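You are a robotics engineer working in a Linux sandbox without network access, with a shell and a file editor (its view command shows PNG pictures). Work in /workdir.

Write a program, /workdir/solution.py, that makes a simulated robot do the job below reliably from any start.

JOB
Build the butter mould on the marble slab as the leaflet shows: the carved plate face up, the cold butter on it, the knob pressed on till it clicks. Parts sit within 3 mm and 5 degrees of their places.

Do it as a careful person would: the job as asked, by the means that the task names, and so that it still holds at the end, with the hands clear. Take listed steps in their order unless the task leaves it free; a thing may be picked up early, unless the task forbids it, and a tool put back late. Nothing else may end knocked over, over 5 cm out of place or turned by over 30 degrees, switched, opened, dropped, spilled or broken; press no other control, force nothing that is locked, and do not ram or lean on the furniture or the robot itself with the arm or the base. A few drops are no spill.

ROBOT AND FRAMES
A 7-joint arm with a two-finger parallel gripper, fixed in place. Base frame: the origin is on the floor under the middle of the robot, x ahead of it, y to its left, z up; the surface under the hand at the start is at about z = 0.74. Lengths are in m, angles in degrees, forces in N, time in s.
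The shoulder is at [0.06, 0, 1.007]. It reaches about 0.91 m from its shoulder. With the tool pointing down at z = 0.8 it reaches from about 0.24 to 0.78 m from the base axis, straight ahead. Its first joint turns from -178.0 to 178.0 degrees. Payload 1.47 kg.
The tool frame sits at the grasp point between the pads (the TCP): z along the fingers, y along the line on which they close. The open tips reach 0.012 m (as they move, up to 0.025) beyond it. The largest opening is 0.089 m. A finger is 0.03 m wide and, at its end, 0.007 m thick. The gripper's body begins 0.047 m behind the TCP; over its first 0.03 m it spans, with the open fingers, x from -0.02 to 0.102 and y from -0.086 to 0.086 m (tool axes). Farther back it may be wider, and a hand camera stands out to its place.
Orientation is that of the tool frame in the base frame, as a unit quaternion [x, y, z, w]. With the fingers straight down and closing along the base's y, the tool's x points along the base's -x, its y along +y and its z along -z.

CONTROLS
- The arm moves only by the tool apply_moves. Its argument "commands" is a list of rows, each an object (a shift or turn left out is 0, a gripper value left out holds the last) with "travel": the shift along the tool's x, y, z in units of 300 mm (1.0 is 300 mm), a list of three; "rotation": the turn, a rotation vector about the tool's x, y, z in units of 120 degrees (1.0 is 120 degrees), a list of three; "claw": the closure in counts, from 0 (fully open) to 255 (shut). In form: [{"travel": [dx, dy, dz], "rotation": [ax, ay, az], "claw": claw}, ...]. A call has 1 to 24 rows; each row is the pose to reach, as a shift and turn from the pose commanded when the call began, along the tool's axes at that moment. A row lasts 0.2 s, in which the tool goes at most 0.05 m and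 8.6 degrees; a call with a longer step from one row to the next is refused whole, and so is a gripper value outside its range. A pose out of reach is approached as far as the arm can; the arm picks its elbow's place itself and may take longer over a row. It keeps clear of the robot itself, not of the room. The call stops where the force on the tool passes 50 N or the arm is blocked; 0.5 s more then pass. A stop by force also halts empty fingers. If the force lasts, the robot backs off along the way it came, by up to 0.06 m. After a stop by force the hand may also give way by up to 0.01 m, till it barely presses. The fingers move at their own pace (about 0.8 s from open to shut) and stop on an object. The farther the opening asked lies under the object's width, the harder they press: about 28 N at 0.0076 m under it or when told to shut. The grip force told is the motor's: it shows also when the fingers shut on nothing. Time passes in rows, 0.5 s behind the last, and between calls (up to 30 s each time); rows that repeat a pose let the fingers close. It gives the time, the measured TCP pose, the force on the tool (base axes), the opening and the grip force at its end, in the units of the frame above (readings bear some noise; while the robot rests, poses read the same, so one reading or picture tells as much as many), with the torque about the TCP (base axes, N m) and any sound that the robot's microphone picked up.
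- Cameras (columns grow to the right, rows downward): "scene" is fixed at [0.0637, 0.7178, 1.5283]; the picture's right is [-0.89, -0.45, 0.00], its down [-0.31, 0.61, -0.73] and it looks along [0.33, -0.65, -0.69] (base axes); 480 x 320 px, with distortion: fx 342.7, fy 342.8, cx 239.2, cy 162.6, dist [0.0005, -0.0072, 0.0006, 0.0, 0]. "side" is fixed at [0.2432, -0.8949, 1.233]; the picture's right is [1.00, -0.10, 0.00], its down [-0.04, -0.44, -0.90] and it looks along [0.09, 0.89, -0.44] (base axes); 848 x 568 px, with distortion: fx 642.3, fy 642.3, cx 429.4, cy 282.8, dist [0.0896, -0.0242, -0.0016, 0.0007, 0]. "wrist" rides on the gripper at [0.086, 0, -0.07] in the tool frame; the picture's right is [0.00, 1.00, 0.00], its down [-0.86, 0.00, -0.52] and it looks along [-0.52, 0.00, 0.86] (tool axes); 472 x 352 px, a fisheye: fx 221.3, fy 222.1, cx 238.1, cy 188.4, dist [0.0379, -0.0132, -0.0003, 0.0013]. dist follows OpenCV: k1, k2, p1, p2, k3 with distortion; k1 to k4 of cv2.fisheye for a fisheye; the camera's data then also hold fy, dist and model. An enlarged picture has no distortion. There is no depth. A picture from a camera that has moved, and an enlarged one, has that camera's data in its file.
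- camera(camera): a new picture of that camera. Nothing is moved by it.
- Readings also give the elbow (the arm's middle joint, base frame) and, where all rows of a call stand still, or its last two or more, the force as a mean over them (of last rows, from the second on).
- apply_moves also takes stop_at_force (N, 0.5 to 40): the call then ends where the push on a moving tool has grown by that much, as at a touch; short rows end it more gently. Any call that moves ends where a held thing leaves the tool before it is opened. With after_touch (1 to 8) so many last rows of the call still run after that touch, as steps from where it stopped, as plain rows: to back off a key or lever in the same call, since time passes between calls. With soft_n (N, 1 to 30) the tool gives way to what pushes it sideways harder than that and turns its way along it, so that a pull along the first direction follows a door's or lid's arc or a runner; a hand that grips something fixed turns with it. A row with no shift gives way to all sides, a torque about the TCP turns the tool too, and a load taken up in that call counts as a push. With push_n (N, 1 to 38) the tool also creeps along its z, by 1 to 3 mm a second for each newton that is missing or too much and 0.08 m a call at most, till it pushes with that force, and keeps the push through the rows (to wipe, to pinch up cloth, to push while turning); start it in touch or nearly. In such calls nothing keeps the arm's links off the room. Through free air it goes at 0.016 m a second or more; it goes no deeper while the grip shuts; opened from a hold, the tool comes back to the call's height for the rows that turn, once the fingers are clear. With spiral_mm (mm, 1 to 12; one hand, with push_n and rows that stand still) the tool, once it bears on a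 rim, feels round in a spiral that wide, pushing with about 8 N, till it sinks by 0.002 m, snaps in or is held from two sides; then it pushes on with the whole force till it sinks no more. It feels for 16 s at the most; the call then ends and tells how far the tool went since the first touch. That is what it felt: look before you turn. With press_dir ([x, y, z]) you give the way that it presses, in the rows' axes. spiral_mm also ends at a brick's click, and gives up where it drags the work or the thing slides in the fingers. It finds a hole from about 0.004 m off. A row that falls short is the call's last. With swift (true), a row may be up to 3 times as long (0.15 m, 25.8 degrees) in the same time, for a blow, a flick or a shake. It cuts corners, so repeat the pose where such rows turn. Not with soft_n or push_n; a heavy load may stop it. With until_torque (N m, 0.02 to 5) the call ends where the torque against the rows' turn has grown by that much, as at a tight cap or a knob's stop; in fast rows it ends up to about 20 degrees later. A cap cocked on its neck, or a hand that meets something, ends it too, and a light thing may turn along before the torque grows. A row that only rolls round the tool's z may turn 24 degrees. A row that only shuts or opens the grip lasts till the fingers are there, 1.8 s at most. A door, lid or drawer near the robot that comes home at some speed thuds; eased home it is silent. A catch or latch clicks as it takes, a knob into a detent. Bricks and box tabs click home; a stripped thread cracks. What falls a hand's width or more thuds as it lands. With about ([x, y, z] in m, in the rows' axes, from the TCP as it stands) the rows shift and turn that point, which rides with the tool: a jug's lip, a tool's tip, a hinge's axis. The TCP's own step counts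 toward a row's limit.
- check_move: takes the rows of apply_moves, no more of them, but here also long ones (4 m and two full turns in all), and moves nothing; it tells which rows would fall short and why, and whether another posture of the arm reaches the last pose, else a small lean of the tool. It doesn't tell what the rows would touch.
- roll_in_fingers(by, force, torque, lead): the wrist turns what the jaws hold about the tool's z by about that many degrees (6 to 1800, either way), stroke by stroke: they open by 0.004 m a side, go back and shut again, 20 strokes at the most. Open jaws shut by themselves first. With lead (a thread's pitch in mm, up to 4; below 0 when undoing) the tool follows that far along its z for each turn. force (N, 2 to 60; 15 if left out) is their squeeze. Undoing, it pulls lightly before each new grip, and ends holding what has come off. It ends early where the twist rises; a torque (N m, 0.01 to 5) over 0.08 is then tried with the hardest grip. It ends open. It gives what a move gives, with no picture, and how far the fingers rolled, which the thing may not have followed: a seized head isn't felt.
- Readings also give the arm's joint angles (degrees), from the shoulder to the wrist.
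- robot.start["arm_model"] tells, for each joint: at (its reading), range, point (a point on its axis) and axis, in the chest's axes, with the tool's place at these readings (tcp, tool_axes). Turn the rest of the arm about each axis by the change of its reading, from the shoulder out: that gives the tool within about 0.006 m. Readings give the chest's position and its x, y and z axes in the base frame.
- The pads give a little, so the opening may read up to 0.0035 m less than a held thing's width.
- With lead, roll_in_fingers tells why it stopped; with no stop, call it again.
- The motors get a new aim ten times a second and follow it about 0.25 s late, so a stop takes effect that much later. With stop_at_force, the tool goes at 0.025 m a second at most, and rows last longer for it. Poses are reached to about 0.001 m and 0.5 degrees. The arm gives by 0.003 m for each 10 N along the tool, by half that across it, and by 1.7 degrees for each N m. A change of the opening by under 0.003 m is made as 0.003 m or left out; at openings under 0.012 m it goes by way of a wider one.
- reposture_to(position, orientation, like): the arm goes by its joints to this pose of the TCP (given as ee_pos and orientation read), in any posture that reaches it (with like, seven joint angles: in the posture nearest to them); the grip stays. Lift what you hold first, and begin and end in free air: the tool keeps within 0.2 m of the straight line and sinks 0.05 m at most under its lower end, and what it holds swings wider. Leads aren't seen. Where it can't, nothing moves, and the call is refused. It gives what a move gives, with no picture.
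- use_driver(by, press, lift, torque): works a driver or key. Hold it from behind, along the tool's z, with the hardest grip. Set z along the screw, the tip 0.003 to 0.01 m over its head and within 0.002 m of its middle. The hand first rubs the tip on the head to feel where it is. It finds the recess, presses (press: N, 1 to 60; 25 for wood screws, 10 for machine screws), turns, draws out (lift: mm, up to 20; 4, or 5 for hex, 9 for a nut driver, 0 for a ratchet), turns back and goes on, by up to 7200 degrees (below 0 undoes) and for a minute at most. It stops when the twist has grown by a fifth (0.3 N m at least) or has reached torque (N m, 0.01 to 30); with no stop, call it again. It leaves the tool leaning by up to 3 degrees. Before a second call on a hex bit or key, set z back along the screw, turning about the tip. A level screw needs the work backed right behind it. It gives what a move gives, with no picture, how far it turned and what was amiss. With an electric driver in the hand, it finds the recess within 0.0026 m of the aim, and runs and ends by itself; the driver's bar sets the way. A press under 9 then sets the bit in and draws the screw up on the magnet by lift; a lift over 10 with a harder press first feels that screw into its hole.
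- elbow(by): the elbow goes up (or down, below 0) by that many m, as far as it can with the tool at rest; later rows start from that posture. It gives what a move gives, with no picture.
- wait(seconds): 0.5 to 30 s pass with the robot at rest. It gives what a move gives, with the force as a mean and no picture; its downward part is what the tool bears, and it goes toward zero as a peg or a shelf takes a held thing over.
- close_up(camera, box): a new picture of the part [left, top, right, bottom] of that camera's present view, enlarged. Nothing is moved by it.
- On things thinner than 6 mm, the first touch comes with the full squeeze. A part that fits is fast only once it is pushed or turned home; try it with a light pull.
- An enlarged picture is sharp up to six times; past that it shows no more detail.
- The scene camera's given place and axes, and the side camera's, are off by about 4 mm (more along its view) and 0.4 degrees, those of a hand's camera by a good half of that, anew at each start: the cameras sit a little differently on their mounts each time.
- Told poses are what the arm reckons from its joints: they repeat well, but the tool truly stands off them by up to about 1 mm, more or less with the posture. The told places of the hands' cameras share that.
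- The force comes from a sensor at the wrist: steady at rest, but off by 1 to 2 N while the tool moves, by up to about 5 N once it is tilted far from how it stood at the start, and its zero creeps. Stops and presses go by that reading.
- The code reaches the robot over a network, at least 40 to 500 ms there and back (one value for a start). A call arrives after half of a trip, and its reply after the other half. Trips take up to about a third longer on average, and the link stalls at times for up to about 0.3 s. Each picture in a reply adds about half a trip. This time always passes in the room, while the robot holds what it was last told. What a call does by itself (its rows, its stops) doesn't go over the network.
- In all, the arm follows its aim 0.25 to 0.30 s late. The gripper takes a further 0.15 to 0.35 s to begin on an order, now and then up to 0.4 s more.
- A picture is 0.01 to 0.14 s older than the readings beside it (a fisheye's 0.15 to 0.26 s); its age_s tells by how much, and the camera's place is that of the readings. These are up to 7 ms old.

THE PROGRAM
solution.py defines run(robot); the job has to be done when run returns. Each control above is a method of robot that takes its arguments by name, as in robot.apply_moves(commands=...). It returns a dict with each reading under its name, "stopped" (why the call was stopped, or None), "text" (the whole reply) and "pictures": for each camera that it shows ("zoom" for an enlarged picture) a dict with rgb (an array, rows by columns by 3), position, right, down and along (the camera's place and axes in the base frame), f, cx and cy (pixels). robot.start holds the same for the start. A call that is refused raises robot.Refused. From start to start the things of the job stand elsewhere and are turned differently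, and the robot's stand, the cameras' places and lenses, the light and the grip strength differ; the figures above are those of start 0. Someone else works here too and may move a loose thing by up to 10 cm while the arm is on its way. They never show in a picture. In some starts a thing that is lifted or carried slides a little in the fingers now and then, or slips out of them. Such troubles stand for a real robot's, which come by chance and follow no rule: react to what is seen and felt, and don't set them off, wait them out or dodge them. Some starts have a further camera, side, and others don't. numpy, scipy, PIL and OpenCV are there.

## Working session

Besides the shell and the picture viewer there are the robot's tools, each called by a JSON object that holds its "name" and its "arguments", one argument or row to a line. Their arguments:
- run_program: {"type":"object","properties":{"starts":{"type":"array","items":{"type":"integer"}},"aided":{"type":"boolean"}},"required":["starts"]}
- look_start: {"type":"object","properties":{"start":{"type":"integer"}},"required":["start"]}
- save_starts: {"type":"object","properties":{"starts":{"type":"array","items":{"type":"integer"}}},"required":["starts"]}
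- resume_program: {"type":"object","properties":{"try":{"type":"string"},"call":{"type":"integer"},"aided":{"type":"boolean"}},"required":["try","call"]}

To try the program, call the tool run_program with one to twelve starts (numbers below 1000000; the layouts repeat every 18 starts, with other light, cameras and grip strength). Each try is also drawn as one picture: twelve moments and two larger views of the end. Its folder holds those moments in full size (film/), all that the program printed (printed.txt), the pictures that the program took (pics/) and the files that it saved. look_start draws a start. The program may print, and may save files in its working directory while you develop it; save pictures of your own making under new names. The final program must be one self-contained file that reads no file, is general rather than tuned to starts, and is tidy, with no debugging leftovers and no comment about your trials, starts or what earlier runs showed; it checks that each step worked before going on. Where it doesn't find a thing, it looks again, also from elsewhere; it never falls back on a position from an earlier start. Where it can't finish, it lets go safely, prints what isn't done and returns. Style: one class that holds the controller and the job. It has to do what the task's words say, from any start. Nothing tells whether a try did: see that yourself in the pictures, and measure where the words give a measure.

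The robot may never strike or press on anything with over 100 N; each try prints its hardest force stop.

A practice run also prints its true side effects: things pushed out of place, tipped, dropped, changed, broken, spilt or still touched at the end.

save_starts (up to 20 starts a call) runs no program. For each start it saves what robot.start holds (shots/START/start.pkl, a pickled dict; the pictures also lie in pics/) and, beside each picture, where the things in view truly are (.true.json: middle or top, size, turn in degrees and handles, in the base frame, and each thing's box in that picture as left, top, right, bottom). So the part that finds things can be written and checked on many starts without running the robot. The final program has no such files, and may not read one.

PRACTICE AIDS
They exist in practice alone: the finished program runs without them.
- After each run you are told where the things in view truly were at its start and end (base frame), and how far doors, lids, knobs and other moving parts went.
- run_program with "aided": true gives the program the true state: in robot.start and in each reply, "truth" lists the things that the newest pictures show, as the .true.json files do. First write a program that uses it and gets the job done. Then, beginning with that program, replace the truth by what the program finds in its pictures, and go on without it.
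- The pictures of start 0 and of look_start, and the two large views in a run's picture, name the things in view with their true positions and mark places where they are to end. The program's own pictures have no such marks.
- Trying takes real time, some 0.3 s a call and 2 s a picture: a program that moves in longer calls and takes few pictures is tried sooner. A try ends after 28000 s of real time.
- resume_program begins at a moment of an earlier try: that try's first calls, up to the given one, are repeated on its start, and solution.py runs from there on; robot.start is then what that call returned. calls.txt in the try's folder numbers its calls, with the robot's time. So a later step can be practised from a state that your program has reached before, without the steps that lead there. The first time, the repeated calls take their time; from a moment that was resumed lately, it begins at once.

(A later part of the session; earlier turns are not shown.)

```bash
cd /workdir && ls && cat build.py && cat src/a_head.py src/b_geom.py
```

```text
base.py
build.py
calls.py
data.py
exp1.py
exp2.py
exp3.py
exp4.py
exp5.py
exp_head.py
meas.py
o1.txt
o2.txt
off.py
old
pics
runs
shots
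solution.py
src
start0
t1.py
t10.py
t2.py
t3.py
t4.py
t5.py
t6.py
t7.py
t8.py
t9.py
tap.py
truth.pkl
v
import glob,sys,re
src=''.join(open(f).read() for f in sorted(glob.glob('/workdir/src/[a-y]_*.py')))
if 'final' in sys.argv: src=''.join(l for l in src.splitlines(True) if '#DBG' not in l)
else: src+=open('/workdir/src/z_dev.py').read()
compile(src,'s','exec'); open('/workdir/solution.py','w').write(src); print(len(src.splitlines()),'lines')
"""Builds the butter mould on the marble slab in the order of the leaflet.

All things are found in the pictures of the hand camera by fitting edge models to them.
A pose is a 4 x 4 matrix. A thing's frame has its origin in the middle of its underside,
z up, x along its length and y across it, the way in which the fingers close on it.
"""
import itertools
from types import SimpleNamespace

import cv2
import numpy as np
from scipy.spatial.transform import Rotation

MM = 0.001
DEG = np.pi / 180
TABLE_Z = 0.74
SURVEY_Z = 1.15
WALL_DISTANCE = 0.78  # beyond this, what is not counter may be wall
FARTHEST = 0.95  # things are sought up to this far from the shoulder's axis

# Length, width and height of each thing's body, in mm.
SIZE = {"slab": (260, 160, 24), "side": (182, 18, 66), "end": (60, 14, 66),
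        "staple": (88, 14, 25), "plate": (102, 50, 12), "butter": (99, 47, 42),
        "block": (102, 50, 24), "knob": (34, 34, 34), "rest": (100, 48, 22),
        "tile": (130, 80, 6), "leaflet": (420, 193, 265)}
LOOSE = {"side": 2, "butter": 1, "block": 1, "end": 2, "plate": 1, "rest": 1, "tile": 1,
         "staple": 2, "knob": 1}
ORDER = ("plate", "butter", "side", "side", "end", "end", "staple", "staple", "block", "knob")
# Colour of each top face against the counter's: log red/green, log green/blue, log green.
COLOUR = {"slab": (0.19, -0.15, 0.4), "side": (0.35, 0.13, 0.2), "end": (0.39, 0.17, 0.13),
          "staple": (0.43, 0.45, -0.05), "plate": (0.55, 0.2, -0.65), "butter": (0.22, 0.22, 0.5),
          "block": (0.4, 0.2, 0.08), "knob": (0.53, 0.25, -0.5), "rest": (0.58, 0.27, -0.5),
          "tile": (-0.17, -0.39, -0.15), "leaflet": (0.19, -0.12, 0.45)}
GLARE = (0.17, 0.0, 0.65)

# The mould's measures, in mm.
PIN_X, PIN_Y, PIN_HEIGHT = 78.0, 35.0, 18.0
HOLE_X, HOLE_RADIUS = 78.2, 3.7
GROOVE_X, GROOVE_WIDTH, GROOVE_DEPTH = 59.2, 15.4, 5.1
STAPLE_LEG = 16.0
STUD_HEIGHT = 9.0
LEAFLET_RUN = 150.0

# For each part, in mm: the height of the fingertips over its underside, how far off its middle it
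# may be taken, the heights over its seat at which it enters and below which it may be let go, and
# how far beside its place it may be left.
TIPS = {"plate": 2, "butter": 20, "side": 47, "end": 47, "staple": 12, "block": 13.5, "knob": 5}
OFF_MIDDLE = {"plate": 28, "butter": 16, "side": 30, "end": 7, "staple": 20, "block": 24, "knob": 0}
ENTRY = {"plate": 0, "butter": 0, "side": 18, "end": 66, "staple": 16, "block": 12, "knob": 9}
RELEASE = {"plate": 1.5, "butter": 1.5, "side": 10.5, "end": 10.5, "staple": 7, "block": 2, "knob": 0}
LEEWAY = {"plate": 0.8, "butter": 1.6, "side": 2.0, "end": 2.2, "staple": 2.2, "block": 2.4, "knob": 2.0}
# The parts that a part fits into.
MATES = {"end": ("side",), "staple": ("side",), "block": ("side", "end"), "knob": ("block",)}

FULL_OPENING = 0.0889
# How far under a part's width the fingers are asked to close, in mm.
LIGHT_GRIP, FIRM_GRIP, BUTTER_GRIP = 3.5, 9.0, 4.2
TALLEST = 0.07  # of the things that stand loose on the counter
PART_ROOM, HAND_ROOM = 0.027, 0.014  # kept free under a carried part and under the hand
CELL, CELLS = 0.004, 640  # the map of heights, centred on the base

STEPS = 12  # samples to each side of an edge
MOUNT_SPREAD = (3 * MM,) * 3 + (0.3 * DEG,) * 3
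MIN_RATING, SURE_RATING = 0.3, 0.6

ALL_ROUND = (135, 45, -45, -135)  # headings of the hand for views from all sides
UP, ALONG = np.array([0.0, 0.0, 1.0]), np.array([1.0, 0.0, 0.0])


class ButterMould:
    """The controller and the job."""

    def __init__(self, robot):
        self.robot = robot
        self.models = {kind: self.build_model(kind) for kind in SIZE}
        self.hand_skins = {}
        self.trials = np.vstack([np.zeros(6), np.random.default_rng(0).uniform(-1, 1, (1500, 6))])
        self.counter_colour = np.array([105, 122, 98], np.float32)
        self.mount_fix = np.eye(4)
        self.reply = self.tool = self.opening = None
        self.held = None  # a part with its pose in the tool frame
        self.read(robot.start)
        self.aim = self.tool
        self.chest = np.array(robot.start["chest position"])
        self.shoulder = self.chest + robot.start["arm_model"]["point"][0]
        self.lens = robot.start["pictures"]["wrist"]
        self.mount = np.linalg.inv(self.tool) @ self.make_view(self.lens).told
        self.counter = None  # its outline
        self.mould = None  # the slab with the built parts
        self.built = []  # parts with their seats in the slab's frame
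        self.things = []  # everything else on the counter
        self.missing = []  # things that are not where they were last known to be
        self.clicked = False

    # ------------------------------------------------------------------ poses

    @staticmethod
    def pose(shift=(0, 0, 0), turn=(0, 0, 0)):
        """A pose from a shift (m) and a rotation vector (rad)."""
        pose = np.eye(4)
        pose[:3, :3] = cv2.Rodrigues(np.array(turn, float))[0]
        pose[:3, 3] = shift
        return pose

    @staticmethod
    def between(start, end):
        """The shift and rotation vector from one pose to another, in the axes of the first."""
        step = np.linalg.inv(start) @ end
        return np.r_[step[:3, 3], Rotation.from_matrix(step[:3, :3]).as_rotvec()]

    @staticmethod
    def apply(pose, points):
        return np.asarray(points) @ pose[:3, :3].T + pose[:3, 3]

    @staticmethod
    def unit(vectors):
        return vectors / (np.linalg.norm(vectors, axis=-1, keepdims=True) + 1e-12)

    @staticmethod
    def yaw(pose):
        return np.arctan2(-pose[0, 1], pose[1, 1])

    @staticmethod
    def lean(pose):
        return np.arccos(np.clip(pose[2, 2], -1, 1))

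    @staticmethod
    def wrapped(angle):
        return (angle + np.pi) % (2 * np.pi) - np.pi

    @staticmethod
    def raised(pose, height):
        pose = pose.copy()
        pose[2, 3] += height
        return pose

    @staticmethod
    def thing(kind, pose):
        return SimpleNamespace(kind=kind, pose=pose)

    def hand_pose(self, position, yaw, tilt=0.0):
        """Fingers down, the camera's side towards yaw, the tips swung that way by tilt."""
        return (self.pose(position, (0, 0, yaw)) @ self.pose(turn=(np.pi, 0, 0))
                @ self.pose(turn=(0, tilt, 0)))

    # ------------------------------------------------------------------ models
    # An edge sample is a row: the point on the axis of the edge's rounding, the tangent, the
    # normals of its two faces, the rounding's radius, and its weights as outline and as crease.

    def edge(self, start, end, first, second, radius=0.0, crease=1.0, spacing=4.0):
        start, end, first, second = (np.array(v, float) for v in (start, end, first, second))
        length = np.linalg.norm(end - start)
        count = max(2, int(round(length / spacing)))
        margin = min(radius + 0.5, 0.25 * length)
        tangent = (end - start) / length
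        along = margin + (np.arange(count) + 0.5) / count * (length - 2 * margin)
        inset = radius * (first + second) / (1 + first @ second)
        return [[*(start + s * tangent - inset), *tangent, *first, *second, radius, 1.0, crease]
                for s in along]

    def prism(self, outline, bottom, top, radius, crease=1.0, spacing=4.0):
        """The edges of an upright prism with an anticlockwise outline."""
        rows = []
        for before, start, end in zip(np.roll(outline, 1, 0), outline, np.roll(outline, -1, 0)):
            incoming, outgoing = self.unit(start - before), self.unit(end - start)
            outward = (outgoing[1], -outgoing[0], 0)
            rows += self.edge((*start, top), (*end, top), outward, (0, 0, 1), radius, crease, spacing)
            rows += self.edge((*start, bottom), (*end, bottom), outward, (0, 0, -1), radius,
                              crease, 2 * spacing)
            if incoming[0] * outgoing[1] - incoming[1] * outgoing[0] > 0:
                rows += self.edge((*start, bottom), (*start, top), (incoming[1], -incoming[0], 0),
                                  outward, radius, 0.5 * crease, 1.5 * spacing)
        return rows

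    def ring(self, centre, ring_radius, first, second, radius=0.0, crease=1.0, count=12):
        """A level circular edge; its faces' normals are given as slopes in degrees."""
        rows = []
        for angle in (np.arange(count) + 0.5) * 2 * np.pi / count:
            out = np.array([np.cos(angle), np.sin(angle), 0])
            normals = [out * np.cos(s * DEG) + (0, 0, np.sin(s * DEG)) for s in (first, second)]
            rows.append([*(centre + ring_radius * out), -out[1], out[0], 0, *normals[0],
                         *normals[1], radius, 1.0, crease])
        return rows

    def shaft(self, x, y, bottom, top, radius, count=5):
        """The outline of an upright cylinder."""
        return [[x, y, z, 0, 0, 1, a, 0, 0, 0, b, 0, radius, 1.0, 0.0]
                for a, b in itertools.product((-1, 1), repeat=2)
                for z in bottom + (np.arange(count) + 0.5) / count * (top - bottom)]

    def pin(self, x, y, bottom, height, radius):
        shoulder = bottom + height - 2.0
        return (self.shaft(x, y, bottom, shoulder, radius, int(height / 2))
                + self.ring((x, y, bottom), radius, -90, 0)
                + self.ring((x, y, shoulder), radius, 0, 37, crease=0.0)
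                + self.ring((x, y, bottom + height), radius - 1.5, 37, 90, crease=0.0))

    def build_model(self, kind, squash=0.0):
        """Edge samples, boxes (lowest and highest corner) that fill the thing, and its bulk."""
        length, width, height = size = np.subtract(SIZE[kind], squash)
        x, y = length / 2, width / 2
        outline = np.array([(-x, -y), (x, -y), (x, y), (-x, y)])
        boxes = [((-x, -y, 0), (x, y, height))]
        bulk = list(boxes)
        if kind == "side":
            near, far = GROOVE_X - GROOVE_WIDTH / 2, GROOVE_X + GROOVE_WIDTH / 2
            floor = GROOVE_DEPTH - y
            notches = [point for a, b in ((-far, -near), (near, far))
                       for point in ((a, -y), (a, floor), (b, floor), (b, -y))]
            rows = self.prism(np.vstack([outline[:1], notches, outline[1:]]), 0, height, 0.0)
            for hole in (-HOLE_X, HOLE_X):
                rows += self.ring((hole, 0, height), HOLE_RADIUS, 90, 90)
            boxes = [((-x, floor, 0), (x, y, height))]
            boxes += [((a, -y, 0), (b, y, height)) for a, b in ((-x, -far), (-near, near), (far, x))]
        elif kind == "slab":
            rows = self.prism(outline, 0, height, 2.5, 0.2, 10.0)
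            for a, b in itertools.product((-PIN_X, PIN_X), (-PIN_Y, PIN_Y)):
                rows += self.pin(a, b, height, PIN_HEIGHT, 3.0)
                bulk.append(((a - 3, b - 3, 0), (a + 3, b + 3, height + PIN_HEIGHT)))
        elif kind == "staple":
            rows = self.prism(outline, STAPLE_LEG, height, 1.0, 0.3, 2.5)
            boxes, bulk = [((-x, -y, STAPLE_LEG), (x, y, height))], [((-x, -y, STAPLE_LEG), (x, y, height))]
            for leg in (-PIN_Y, PIN_Y):
                rows += self.shaft(leg, 0, 2, STAPLE_LEG, 3.0)
                boxes.append(((leg - 2, -2, 0), (leg + 2, 2, STAPLE_LEG)))
                bulk.append(((leg - 3, -3, 0), (leg + 3, 3, STAPLE_LEG)))
        elif kind == "knob":
            rows = (self.ring((0, 0, 28), 11, 0, 90, 6.0, 0.0, 36)
                    + self.ring((0, 0, 23), 12, -90, 0, 5.0, 0.0, 36)
                    + self.shaft(0, 0, 23, 28, 17.0, 3) + self.shaft(0, 0, 0, 11, 11.0)
                    + self.ring((0, 0, 0), 11, -90, 0, count=16))
            boxes = [((-7, -7, 0), (7, 7, 33)), ((-14, -8, 19), (14, 8, 32)),
                     ((-8, -14, 19), (8, 14, 32))]
        elif kind == "leaflet":
            corners = np.array([(-x, -y, 5), (x, -y, 5), (x, LEAFLET_RUN - y, height),
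                                (-x, LEAFLET_RUN - y, height)])
            face = self.unit(np.array([0, 5 - height, LEAFLET_RUN]))
            rows = [row for a, b in zip(corners, np.roll(corners, -1, 0))
                    for row in self.edge(a, b, face, face, spacing=12.0)]
            boxes = [((-x, LEAFLET_RUN * k / 16 - y, 0), (x, y, height * k / 16)) for k in range(1, 16)]
            bulk = [((-x - 5, LEAFLET_RUN * (k - 1.5) / 16 - y, 0), (x + 5, y, 5 + height * k / 16))
                    for k in range(1, 17)]
        else:
            radius, crease = {"butter": (3.0, 0.3), "rest": (2.0, 0.3)}.get(kind, (0.4, 1.0))
            rows = self.prism(outline, 0, height, radius, crease, 3.0)
            if kind == "block":
                rows += self.pin(0, 0, height, STUD_HEIGHT, 3.5)
                bulk.append(((-3.5, -3.5, 0), (3.5, 3.5, height + STUD_HEIGHT)))
        rows = np.array(rows, float)
        return SimpleNamespace(
            points=rows[:, :3] * MM, tangents=rows[:, 3:6], first=rows[:, 6:9], second=rows[:, 9:12],
            radii=rows[:, 12] * MM, outline=rows[:, 13], crease=rows[:, 14],
            boxes=np.array(boxes, float) * MM, bulk=np.array(bulk, float) * MM,
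            size=size * MM)

    def build_mould(self):
        """One model of the slab with the parts on it, in the slab's frame."""
        members = [(self.models["slab"], np.eye(4))]
        members += [(self.models[part.kind], part.seat) for part in self.built]
        mould = SimpleNamespace(size=self.models["slab"].size)
        mould.points = np.vstack([self.apply(seat, model.points) for model, seat in members])
        for name in ("tangents", "first", "second"):
            setattr(mould, name, np.vstack([getattr(model, name) @ seat[:3, :3].T for model, seat in members]))
        for name in ("radii", "outline", "crease"):
            setattr(mould, name, np.concatenate([getattr(model, name) for model, _ in members]))
        for name in ("boxes", "bulk"):
            setattr(mould, name, np.vstack([np.sort(self.apply(seat, getattr(model, name)), axis=1)
                                            for model, seat in members]))
        self.models["mould"] = mould

    @staticmethod
    def tip_depth(opening):
        """How far the fingertips reach beyond the TCP; the fingers swing on 55 mm links."""
        return np.sqrt(0.055 ** 2 - (opening / 2 - 0.009) ** 2) - 0.0298

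    def hand_boxes(self, opening):
        """Boxes in the tool frame that hold the fingers and the gripper's body."""
        tip, half = self.tip_depth(opening) / MM, opening / 2 / MM
        finger = [((-15.5, half, tip - 14), (15.5, half + 8, tip)),
                  ((-16, half, tip - 30), (16, half + 11, tip - 14)),
                  ((-16, half, tip - 42), (16, half + 18, tip - 30)),
                  ((-17, half, tip - 56), (17, half + 33, tip - 42)),
                  ((-20, min(half, 10), -100), (20, max(half + 42, 62), tip - 56))]
        mirrored = [((a[0], -b[1], a[2]), (b[0], -a[1], b[2])) for a, b in finger]
        return np.array(finger + mirrored + [((-38, -55, -150), (38, 55, -47))]) * MM

    @staticmethod
    def skin(boxes, spacing):
        """Points on the faces of boxes."""
        points = []
        for low, high in boxes:
            axes = [np.linspace(a, b, 2 + int((b - a) / spacing)) for a, b in zip(low, high)]
            grid = np.stack(np.meshgrid(*axes), axis=-1).reshape(-1, 3)
            points.append(grid[(np.isclose(grid, low) | np.isclose(grid, high)).any(1)])
        return np.vstack(points)

    def corners(self, thing):
        """The corners of the boxes of a thing's bulk, in the base frame."""
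        return self.apply(thing.pose, [list(itertools.product(*box.T)) for box in self.models[thing.kind].bulk])

    def hand_points(self, opening):
        """Points in the tool frame on the fingers, and points on the rest of the hand."""
        key = round(opening / MM)
        if key not in self.hand_skins:
            boxes = self.hand_boxes(key * MM)
            body = np.array([((-20, -50, -77), (104, 50, -47)), ((-42, -62, -150), (108, 62, -77)),
                             ((-60, -60, -320), (60, 60, -150))]) * MM
            self.hand_skins[key] = (self.skin(boxes[[0, 1, 2, 3, 5, 6, 7, 8]], 6 * MM),
                                    np.vstack([self.skin([*boxes[[4, 9]], body[0]], 13 * MM),
                                               self.skin(body[1:], 23 * MM)]))
        return self.hand_skins[key]

    def gap(self, points, things):
        """The least distance from points in the base frame to things; below 0 inside one."""
        least = 0.1
        for thing in things:
            boxes = self.models[thing.kind].bulk
            local = self.apply(np.linalg.inv(thing.pose), points)
            local = local[((local > boxes[:, 0].min(0) - least) & (local < boxes[:, 1].max(0) + least)).all(1)]
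            if len(local):
                beyond = np.maximum(boxes[:, 0] - local[:, None], local[:, None] - boxes[:, 1])
                distance = np.linalg.norm(np.maximum(beyond, 0), axis=-1) + np.minimum(beyond.max(-1), 0)
                least = min(least, distance.min())
                if least <= 0:
                    break
        return least
```

```bash
cd /workdir && cat src/c_vision.py
```

```text
    # ------------------------------------------------------------------ pictures

    def make_view(self, picture):
        """A picture with its camera, the hand as it stood, and colours against the counter's."""
        rgb = picture["rgb"].astype(np.float32)
        sample = rgb[::3, ::3].reshape(-1, 3)
        green = sample[(sample[:, 1] > 1.05 * sample[:, 0]) & (sample[:, 1] > 1.06 * sample[:, 2])
                       & (sample[:, 1] > 40)]
        if len(green) > 0.15 * len(sample) and "dist" in picture:
            self.counter_colour = np.median(green, axis=0)
        told = np.eye(4)
        axes = np.array([picture[name] for name in ("right", "down", "along")]).T
        told[:3, :3] = Rotation.from_matrix(axes).as_matrix()
        told[:3, 3] = picture["position"]
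        red, green, blue = cv2.split(np.log((rgb + 4) / (self.counter_colour + 4)).astype(np.float32))
        colours = cv2.merge([red - green, green - blue, green])
        red, green, blue = cv2.split(np.log(rgb / self.counter_colour + 0.5).astype(np.float32))
        features = cv2.merge([2.5 * (red - green), 1.5 * (green - blue), (red + green + blue) / 3])
        return SimpleNamespace(picture=picture, told=told, tool=self.tool, opening=self.opening,
                               colours=colours, features=features)

    def camera_pose(self, view):
        return view.told @ self.mount_fix

    @staticmethod
    def pixels(lens, points):
        """Pixels of points that are given in the camera's frame."""
        off_axis = np.hypot(points[..., 0], points[..., 1]) + 1e-12
        angle = np.arctan2(off_axis, points[..., 2])
        if lens.get("model") == "fisheye":
            radius = angle * np.polyval([*lens["dist"][::-1], 1], angle ** 2)
        else:
            radius = np.tan(np.minimum(angle, 1.5))
        scale = radius / off_axis
        return np.stack([lens["cx"] + lens["f"] * scale * points[..., 0],
                         lens["cy"] + lens.get("fy", lens["f"]) * scale * points[..., 1]], axis=-1)

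    def project(self, view, points):
        """Pixels of points in the base frame, and which of them lie in the picture."""
        local = self.apply(np.linalg.inv(self.camera_pose(view)), points)
        pixels = self.pixels(view.picture, local)
        rows, columns = view.features.shape[:2]
        inside = ((self.unit(local)[..., 2] > 0.5) & (pixels > 2).all(-1)
                  & (pixels < (columns - 3, rows - 3)).all(-1))
        return pixels.astype(np.float32), inside

    def hidden(self, points, eye, pose, boxes, grow):
        """Which points lie behind the boxes of a thing, seen from the eye."""
        inverse = np.linalg.inv(pose)
        eye = self.apply(inverse, eye)
        rays = (self.apply(inverse, points) - eye)[:, None] + 1e-12
        low, high = (boxes[:, 0] - grow - eye) / rays, (boxes[:, 1] + grow - eye) / rays
        enter, leave = np.minimum(low, high).max(-1), np.maximum(low, high).min(-1)
        return ((enter < leave) & (leave > 0) & (enter < 0.995)).any(-1)

    def in_sight(self, view, points, others):
        """Which points neither the hand nor the other things cover."""
        eye = self.camera_pose(view)[:3, 3]
        seen = ~self.hidden(points, eye, view.tool, self.hand_boxes(view.opening), 1.5 * MM)
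        for other in others:
            seen &= ~self.hidden(points, eye, other.pose, self.models[other.kind].boxes, 0.0)
        return seen

    # ------------------------------------------------------------------ fitting

    def edge_profiles(self, kind, pose, view, others, reach):
        """The edge strength across each visible edge sample, within reach (m) of it.

        Also gives how a shift and turn of the thing, and of the camera on its mount,
        move each sample across its edge, and the size of a pixel there.
        """
        model, camera = self.models[kind], self.camera_pose(view)
        to_eye = self.unit(self.apply(np.linalg.inv(pose), camera[:3, 3]) - model.points)
        facing = np.stack([(model.first * to_eye).sum(1), (model.second * to_eye).sum(1)])
        both = facing.min(0) > 0
        middle = self.unit(model.first + model.second)
        grazing = self.unit(np.cross(model.tangents, to_eye))
        grazing *= np.sign((grazing * middle).sum(1))[:, None]
        local = model.points + model.radii[:, None] * np.where(both[:, None], middle, grazing)
        weights = np.where(both, model.crease, model.outline) * (facing.max(0) > 0)
        weights *= np.abs((model.tangents * to_eye).sum(1)) < 0.985
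        points = self.apply(pose, local)
        keep = np.flatnonzero((weights > 0) & self.project(view, points)[1])
        keep = keep[self.in_sight(view, points[keep], others)
                    & ~self.hidden(points[keep], camera[:3, 3], pose, model.boxes, -1.0 * MM)]
        if len(keep) == 0:
            return None
        local, relative = local[keep], np.linalg.inv(camera) @ pose
        seen = self.apply(relative, local)
        pixels = self.pixels(view.picture, seen)
        slope = np.stack([self.pixels(view.picture, seen + 1e-5 * axis) - pixels
                          for axis in np.eye(3)], axis=-1) / 1e-5
        along = self.unit(np.einsum("nij,nj->ni", slope, model.tangents[keep] @ relative[:3, :3].T))
        across = along[:, ::-1] * (1, -1)
        normal = np.einsum("ni,nij->nj", across, slope)
        pixel = 1 / np.linalg.norm(normal, axis=1)
        normal = self.unit(normal)
        own = normal @ relative[:3, :3]
        jacobian = np.hstack([own, np.cross(local, own), -normal, -np.cross(seen, normal)])

        offsets = np.arange(-STEPS - 1, STEPS + 2) * reach / STEPS
        blur = max(0.6, 0.8 * reach / STEPS / np.median(pixel))
        image = cv2.GaussianBlur(view.features, (0, 0), blur)
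        line = pixels[:, None] + across[:, None] * (offsets / pixel[:, None])[..., None]
        profile = sum(cv2.remap(image, (line + tap * along[:, None]).astype(np.float32), None,
                                cv2.INTER_CUBIC, borderMode=cv2.BORDER_REPLICATE)
                      for tap in (-1.5, 0, 1.5)) / 3
        gradient = np.linalg.norm(profile[:, 2:] - profile[:, :-2], axis=-1)
        contrast = gradient * (pixel * np.hypot(blur, 0.8) * 1.25 * STEPS / reach)[:, None]
        return contrast, jacobian, weights[keep], pixel

    def gather(self, kind, pose, views, others, reach):
        found = [self.edge_profiles(kind, pose, view, others, reach) for view in views]
        found = [f for f in found if f is not None]
        return [np.concatenate(column) for column in zip(*found)] if found else None

    @staticmethod
    def nearest_edges(contrast, reach, width):
        """The offset (m) and strength of the best edge of each profile, nearer ones preferred."""
        left, centre, right = contrast[:, :-2], contrast[:, 1:-1], contrast[:, 2:]
        steps = np.arange(-STEPS + 1, STEPS)
        strength = np.where((centre >= left) & (centre > right), centre / (centre + 0.15), 0)
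        best = (strength * np.exp(-0.5 * (steps * reach / STEPS / width[:, None]) ** 2)).argmax(1)
        rows = np.arange(len(best))
        left, centre, right = left[rows, best], centre[rows, best], right[rows, best]
        fraction = np.clip(0.5 * (right - left) / (2 * centre - left - right + 1e-9), -0.5, 0.5)
        return (steps[best] + fraction) * reach / STEPS, strength[rows, best]

    def fit(self, kind, guess, views, spread, others=(), reach=5 * MM, fit_mount=False):
        """The pose near a guess that best explains the edges in the views.

        spread tells how far the guess may be off, along and about its axes (mm and degrees).
        The result's support is the share of the visible edges that the pictures show, and its
        merit their number, less those that are not shown.
        """
        spread = np.array(spread) * np.repeat([MM, DEG], 3)
        lever = self.models[kind].size[[2, 0, 0]] / 2
        limit = np.minimum(2 * spread, np.r_[[reach] * 3, 0.8 * reach / lever])
        pose, result = guess, SimpleNamespace(kind=kind, pose=guess, support=0.0, merit=0.0, samples=0)
        found = self.gather(kind, pose, views, others, 1.5 * reach)
        if found is None:
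            return result
        contrast, jacobian, weights, pixel = found
        some = np.arange(0, len(weights), 1 + len(weights) // 500)
        merit = weights[some, None] * contrast[some] / (contrast[some] + 0.15)
        step = np.zeros(6)
        for scale in (1.0, 0.4, 0.15):
            trials = step + self.trials * limit * scale
            columns = np.rint(trials @ jacobian[some, :6].T * STEPS / (1.5 * reach)).astype(int)
            score = merit[np.arange(len(some)), np.clip(columns + STEPS, 0, 2 * STEPS)].mean(1)
            step = trials[(score - 0.004 * ((trials / spread) ** 2).sum(1)).argmax()]
        pose = pose @ self.pose(step[:3], step[3:])

        grain = max(np.median(pixel), 0.15 * MM)
        for window in (max(0.3 * reach, 2 * grain), max(0.15 * reach, 1.5 * grain),
                       1.5 * grain, 1.5 * grain):
            found = self.gather(kind, pose, views, others, 3 * window)
            if found is None:
                return result
            contrast, jacobian, weights, pixel = found
            width = window * np.maximum(pixel, 0.15 * MM) / grain
            offsets, strength = self.nearest_edges(contrast, 3 * window, width)
            free = 12 if fit_mount else 6
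            prior = np.r_[spread, MOUNT_SPREAD][:free] ** -2.0
            away = np.r_[self.between(guess, pose), self.between(np.eye(4), self.mount_fix)][:free]
            jacobian, step = jacobian[:, :free], np.zeros(free)
            for _ in range(4):
                misses = (offsets - jacobian @ step) / (0.6 * width)
                trust = weights * strength ** 2 / (1 + misses ** 2) ** 2 / (2 * pixel + 0.3 * MM) ** 2
                step = np.linalg.solve(jacobian.T * trust @ jacobian + np.diag(prior),
                                       jacobian.T @ (trust * offsets) - prior * away)
            pose = pose @ self.pose(step[:3], step[3:6])
            if fit_mount:
                self.mount_fix = self.mount_fix @ self.pose(step[6:9], step[9:])
        misses = (offsets - jacobian @ step) / (0.6 * pixel + 0.35 * MM)
        shown = np.clip((strength - 0.2) / 0.3, 0, 1) * np.exp(-0.5 * misses ** 2)
        result.pose, result.samples = pose, len(weights)
        result.support = float(weights @ shown / (weights.sum() + 5))
        result.merit = float(weights @ (shown - 0.4))
        return result

    def best_fit(self, kind, guesses, views, spread, others=(), reach=5 * MM):
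        """The best of the fits near several guesses, refined."""
        best = max((self.fit(kind, guess, views, spread, others, reach) for guess in guesses),
                   key=lambda fit: fit.support)
        return self.fit(kind, best.pose, views, spread, others, 2 * MM)

    # ------------------------------------------------------------------ finding things

    @staticmethod
    def likeness(colours, kind):
        """How well colours suit a thing's top face, from 0 to 1. Brass may also glare."""
        def near(colour, tolerance):
            return np.exp(-0.5 * (((colours - colour) / tolerance) ** 2).sum(-1))
        if kind == "staple":
            return np.maximum(near(COLOUR[kind], (0.12, 0.25, 0.5)), near(GLARE, (0.08, 0.25, 0.2)))
        return near(COLOUR[kind], (0.11, 0.14, 0.33))

    def evidence(self, views, grid, judge):
        """The mean over the views of a judgement of the colour at each point of a grid."""
        total, seen = np.zeros(grid.shape[:2]), np.zeros(grid.shape[:2])
        coarse = grid[::4, ::4]
        for view in views:
            pixels, inside = self.project(view, grid)
            free = self.in_sight(view, coarse.reshape(-1, 3), ()).reshape(coarse.shape[:2])
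            inside &= np.kron(free, np.ones((4, 4), bool))[:grid.shape[0], :grid.shape[1]]
            total += inside * judge(cv2.remap(view.colours, pixels, None, cv2.INTER_LINEAR))
            seen += inside
        return (total / (seen + 0.2)).astype(np.float32)

    @staticmethod
    def grid(low, high, cell, height):
        xs, ys = np.arange(low[0], high[0], cell), np.arange(low[1], high[1], cell)
        return np.stack([*np.meshgrid(xs, ys), np.full((len(ys), len(xs)), TABLE_Z + height)], -1)

    def find_counter(self, views):
        """The outline of the counter's green top, as far as the views show it."""
        grid = self.grid((-1.1, -1.1), (1.1, 1.1), 0.01, 0.0)
        green = self.evidence(views, grid, lambda c: (np.abs(c) < (0.09, 0.14, 0.7)).all(-1)) > 0.45
        _, labels, stats, _ = cv2.connectedComponentsWithStats(
            cv2.morphologyEx(green.astype(np.uint8), cv2.MORPH_OPEN, np.ones((3, 3), np.uint8)))
        if len(stats) < 2:
            raise RuntimeError("the counter is not in view")
        points = grid[labels == 1 + stats[1:, cv2.CC_STAT_AREA].argmax()][:, :2]
        return cv2.convexHull(points.astype(np.float32))[:, 0]

    def on_counter(self, points, margin=0.0):
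        sides = self.unit(np.roll(self.counter, -1, 0) - self.counter)
        inward = sides[:, ::-1] * (-1, 1)
        return (points[..., :2] @ inward.T - (self.counter * inward).sum(1)).min(-1) > margin

    def candidates(self, kind, views, low, high, count, known):
        """Poses between two corners on the counter where the views show a fitting top face."""
        length, width, height = self.models[kind].size
        cell = 4 * MM if length > 0.2 else 2 * MM
        if kind == "leaflet":
            width, height = 0.03, 0.02
        grid = self.grid(low, high, cell, height)
        evidence = self.evidence(views, grid, lambda colours: self.likeness(colours, kind))
        free = self.on_counter(grid)
        for other in known:
            if other.kind != "tile":
                local = np.abs(self.apply(np.linalg.inv(other.pose), grid))
                free &= (local[..., :2] > self.models[other.kind].size[:2] / 2).any(-1)
        evidence *= free & (np.linalg.norm(grid[..., :2] - self.shoulder[:2], axis=-1) < FARTHEST)

        border = 4 * cell
        half = int((np.hypot(length, width) / 2 + 2 * border) / cell)
        across, up = np.meshgrid(*[np.arange(-half, half + 1) * cell] * 2)
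        yaws = np.arange(0, 360 if kind == "leaflet" else 180, 4 if length > 0.15 else 6) * DEG
        scores = []
        for yaw in yaws[:1] if kind == "knob" else yaws:
            x, y = across * np.cos(yaw) + up * np.sin(yaw), up * np.cos(yaw) - across * np.sin(yaw)
            outside = np.maximum(np.abs(x) - length / 2, np.abs(y) - width / 2)
            if kind == "knob":
                outside = np.hypot(x, y) - length / 2
            face, rim = outside < 0, (outside > 0) & (outside < border)
            if kind == "leaflet":
                rim &= y < width / 2
            ends = rim & (np.abs(x) > length / 2) & (np.abs(y) < width / 2)
            kernel = face / face.sum() - 0.6 * rim / rim.sum() - 0.3 * ends / max(ends.sum(), 1)
            scores.append(cv2.filter2D(evidence, -1, kernel.astype(np.float32),
                                       borderType=cv2.BORDER_CONSTANT))
        best, best_yaw = np.max(scores, axis=0), yaws[np.argmax(scores, axis=0)]
        poses = []
        while len(poses) < count and best.max() > 0.08:
            row, column = np.unravel_index(best.argmax(), best.shape)
            pose = self.pose((*grid[row, column, :2], TABLE_Z), (0, 0, best_yaw[row, column]))
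            local = self.apply(np.linalg.inv(pose), grid)
            best[(np.abs(local[..., 0]) < length / 2 + cell) & (np.abs(local[..., 1]) < width / 2 + 3 * cell)] = 0
            if kind == "leaflet":
                pose = pose @ self.pose((0, (self.models[kind].size[1] - width) / 2, 0))
            poses.append(pose)
        return poses

    def face_colours(self, thing, views, others):
        """The colours at spots on a thing's top face: views by spots by channels."""
        size = self.models[thing.kind].size
        spots = np.array([(x, y, 1) for x in np.linspace(-0.33, 0.33, 15)
                          for y in np.linspace(-0.22, 0.22, 7)]) * size
        if thing.kind == "leaflet":
            spots = np.array([(x, -0.5 + z * LEAFLET_RUN * MM / size[1], z + 0.02) for x in np.linspace(-0.48, 0.48, 15)
                              for z in np.linspace(0.02, 0.1, 7)]) * size
        spots, colours = self.apply(thing.pose, spots), []
        for view in views:
            pixels, inside = self.project(view, spots)
            inside &= self.in_sight(view, spots, others)
            if inside.mean() > 0.5:
                seen = cv2.remap(view.colours, pixels[None], None, cv2.INTER_LINEAR)[0]
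                colours.append(np.where(inside[:, None], seen, np.nan))
        return np.array(colours).reshape(-1, len(spots), 3)

    def rate(self, thing, views, others):
        """How surely a fitted thing is there, by its edges, its colour and the plate's carving."""
        colours = self.face_colours(thing, views, others)
        if len(colours) == 0:
            return 0.0
        suits = np.percentile(np.nanmean(self.likeness(colours, thing.kind), axis=1), 70)
        rating = thing.support * min(1.0, suits / 0.45)
        if thing.kind in ("plate", "rest"):
            lightness = colours[..., 2].reshape(len(colours), 15, 7)
            carved = np.nanmean(np.abs(np.diff(lightness, axis=1))) > 0.08
            rating *= 1.0 if carved == (thing.kind == "plate") else 0.4
        return rating

    def fit_loose(self, kind, guess, views, others=(), reach=5 * MM):
        """Fits a thing that stands on the counter, or partly on another thing."""
        spread = (10, 10, 4, 6, 6, 8) if kind in ("butter", "staple") else (10, 10, 1.5, 0.3, 0.3, 8)
        if kind == "knob":
            spread = (10, 10, 1.0, 0.3, 0.3, 0.1)
        guesses = [guess, guess @ self.pose(turn=(0, 0, np.pi))] if kind == "side" else [guess]
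        fits = [self.fit(kind, g, views, spread, others, reach) for g in guesses]
        thing = max(fits, key=lambda f: f.support)
        thing.rating = self.rate(thing, views, others)
        return thing

    def overlap(self, thing, other):
        """Whether two things would take up the same room."""
        for a, b in ((thing, other), (other, thing)):
            points = np.array(list(itertools.product((-0.35, -0.17, 0, 0.17, 0.35), (-0.2, 0, 0.2), (0.5, 0.8))))
            if a.kind != "leaflet":
                local = self.apply(np.linalg.inv(b.pose) @ a.pose, points * self.models[a.kind].size)
                boxes = self.models[b.kind].boxes
                if ((local[:, None] > boxes[:, 0]) & (local[:, None] < boxes[:, 1])).all(-1).any():
                    return True
        return False

    def detect(self, wanted, views, low, high, known=()):
        """The best-rated things of the wanted kinds and numbers between two corners."""
        def choose(least):
            chosen = []
            for thing in sorted(fits, key=lambda f: -f.rating):
                if (thing.rating > least
                        and sum(c.kind == thing.kind for c in chosen) < wanted[thing.kind]
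                        and not any(self.overlap(thing, other) for other in [*chosen, *known])):
                    chosen.append(thing)
            return chosen

        fits = []
        for kind, count in wanted.items():
            sure = [*known, *choose(SURE_RATING if kind != "staple" else MIN_RATING)]
            reach = 12 * MM if kind == "leaflet" else 5 * MM
            for guess in self.candidates(kind, views, low, high, count + 2, sure):
                apart = [other for other in sure if other.kind != "tile"]
                thing = self.fit_loose(kind, guess, views, apart, reach)
                fits.append(self.fit_loose(kind, thing.pose, views, apart, 0.6 * reach))
        self.all_fits = fits  #DBG
        return choose(MIN_RATING)
```

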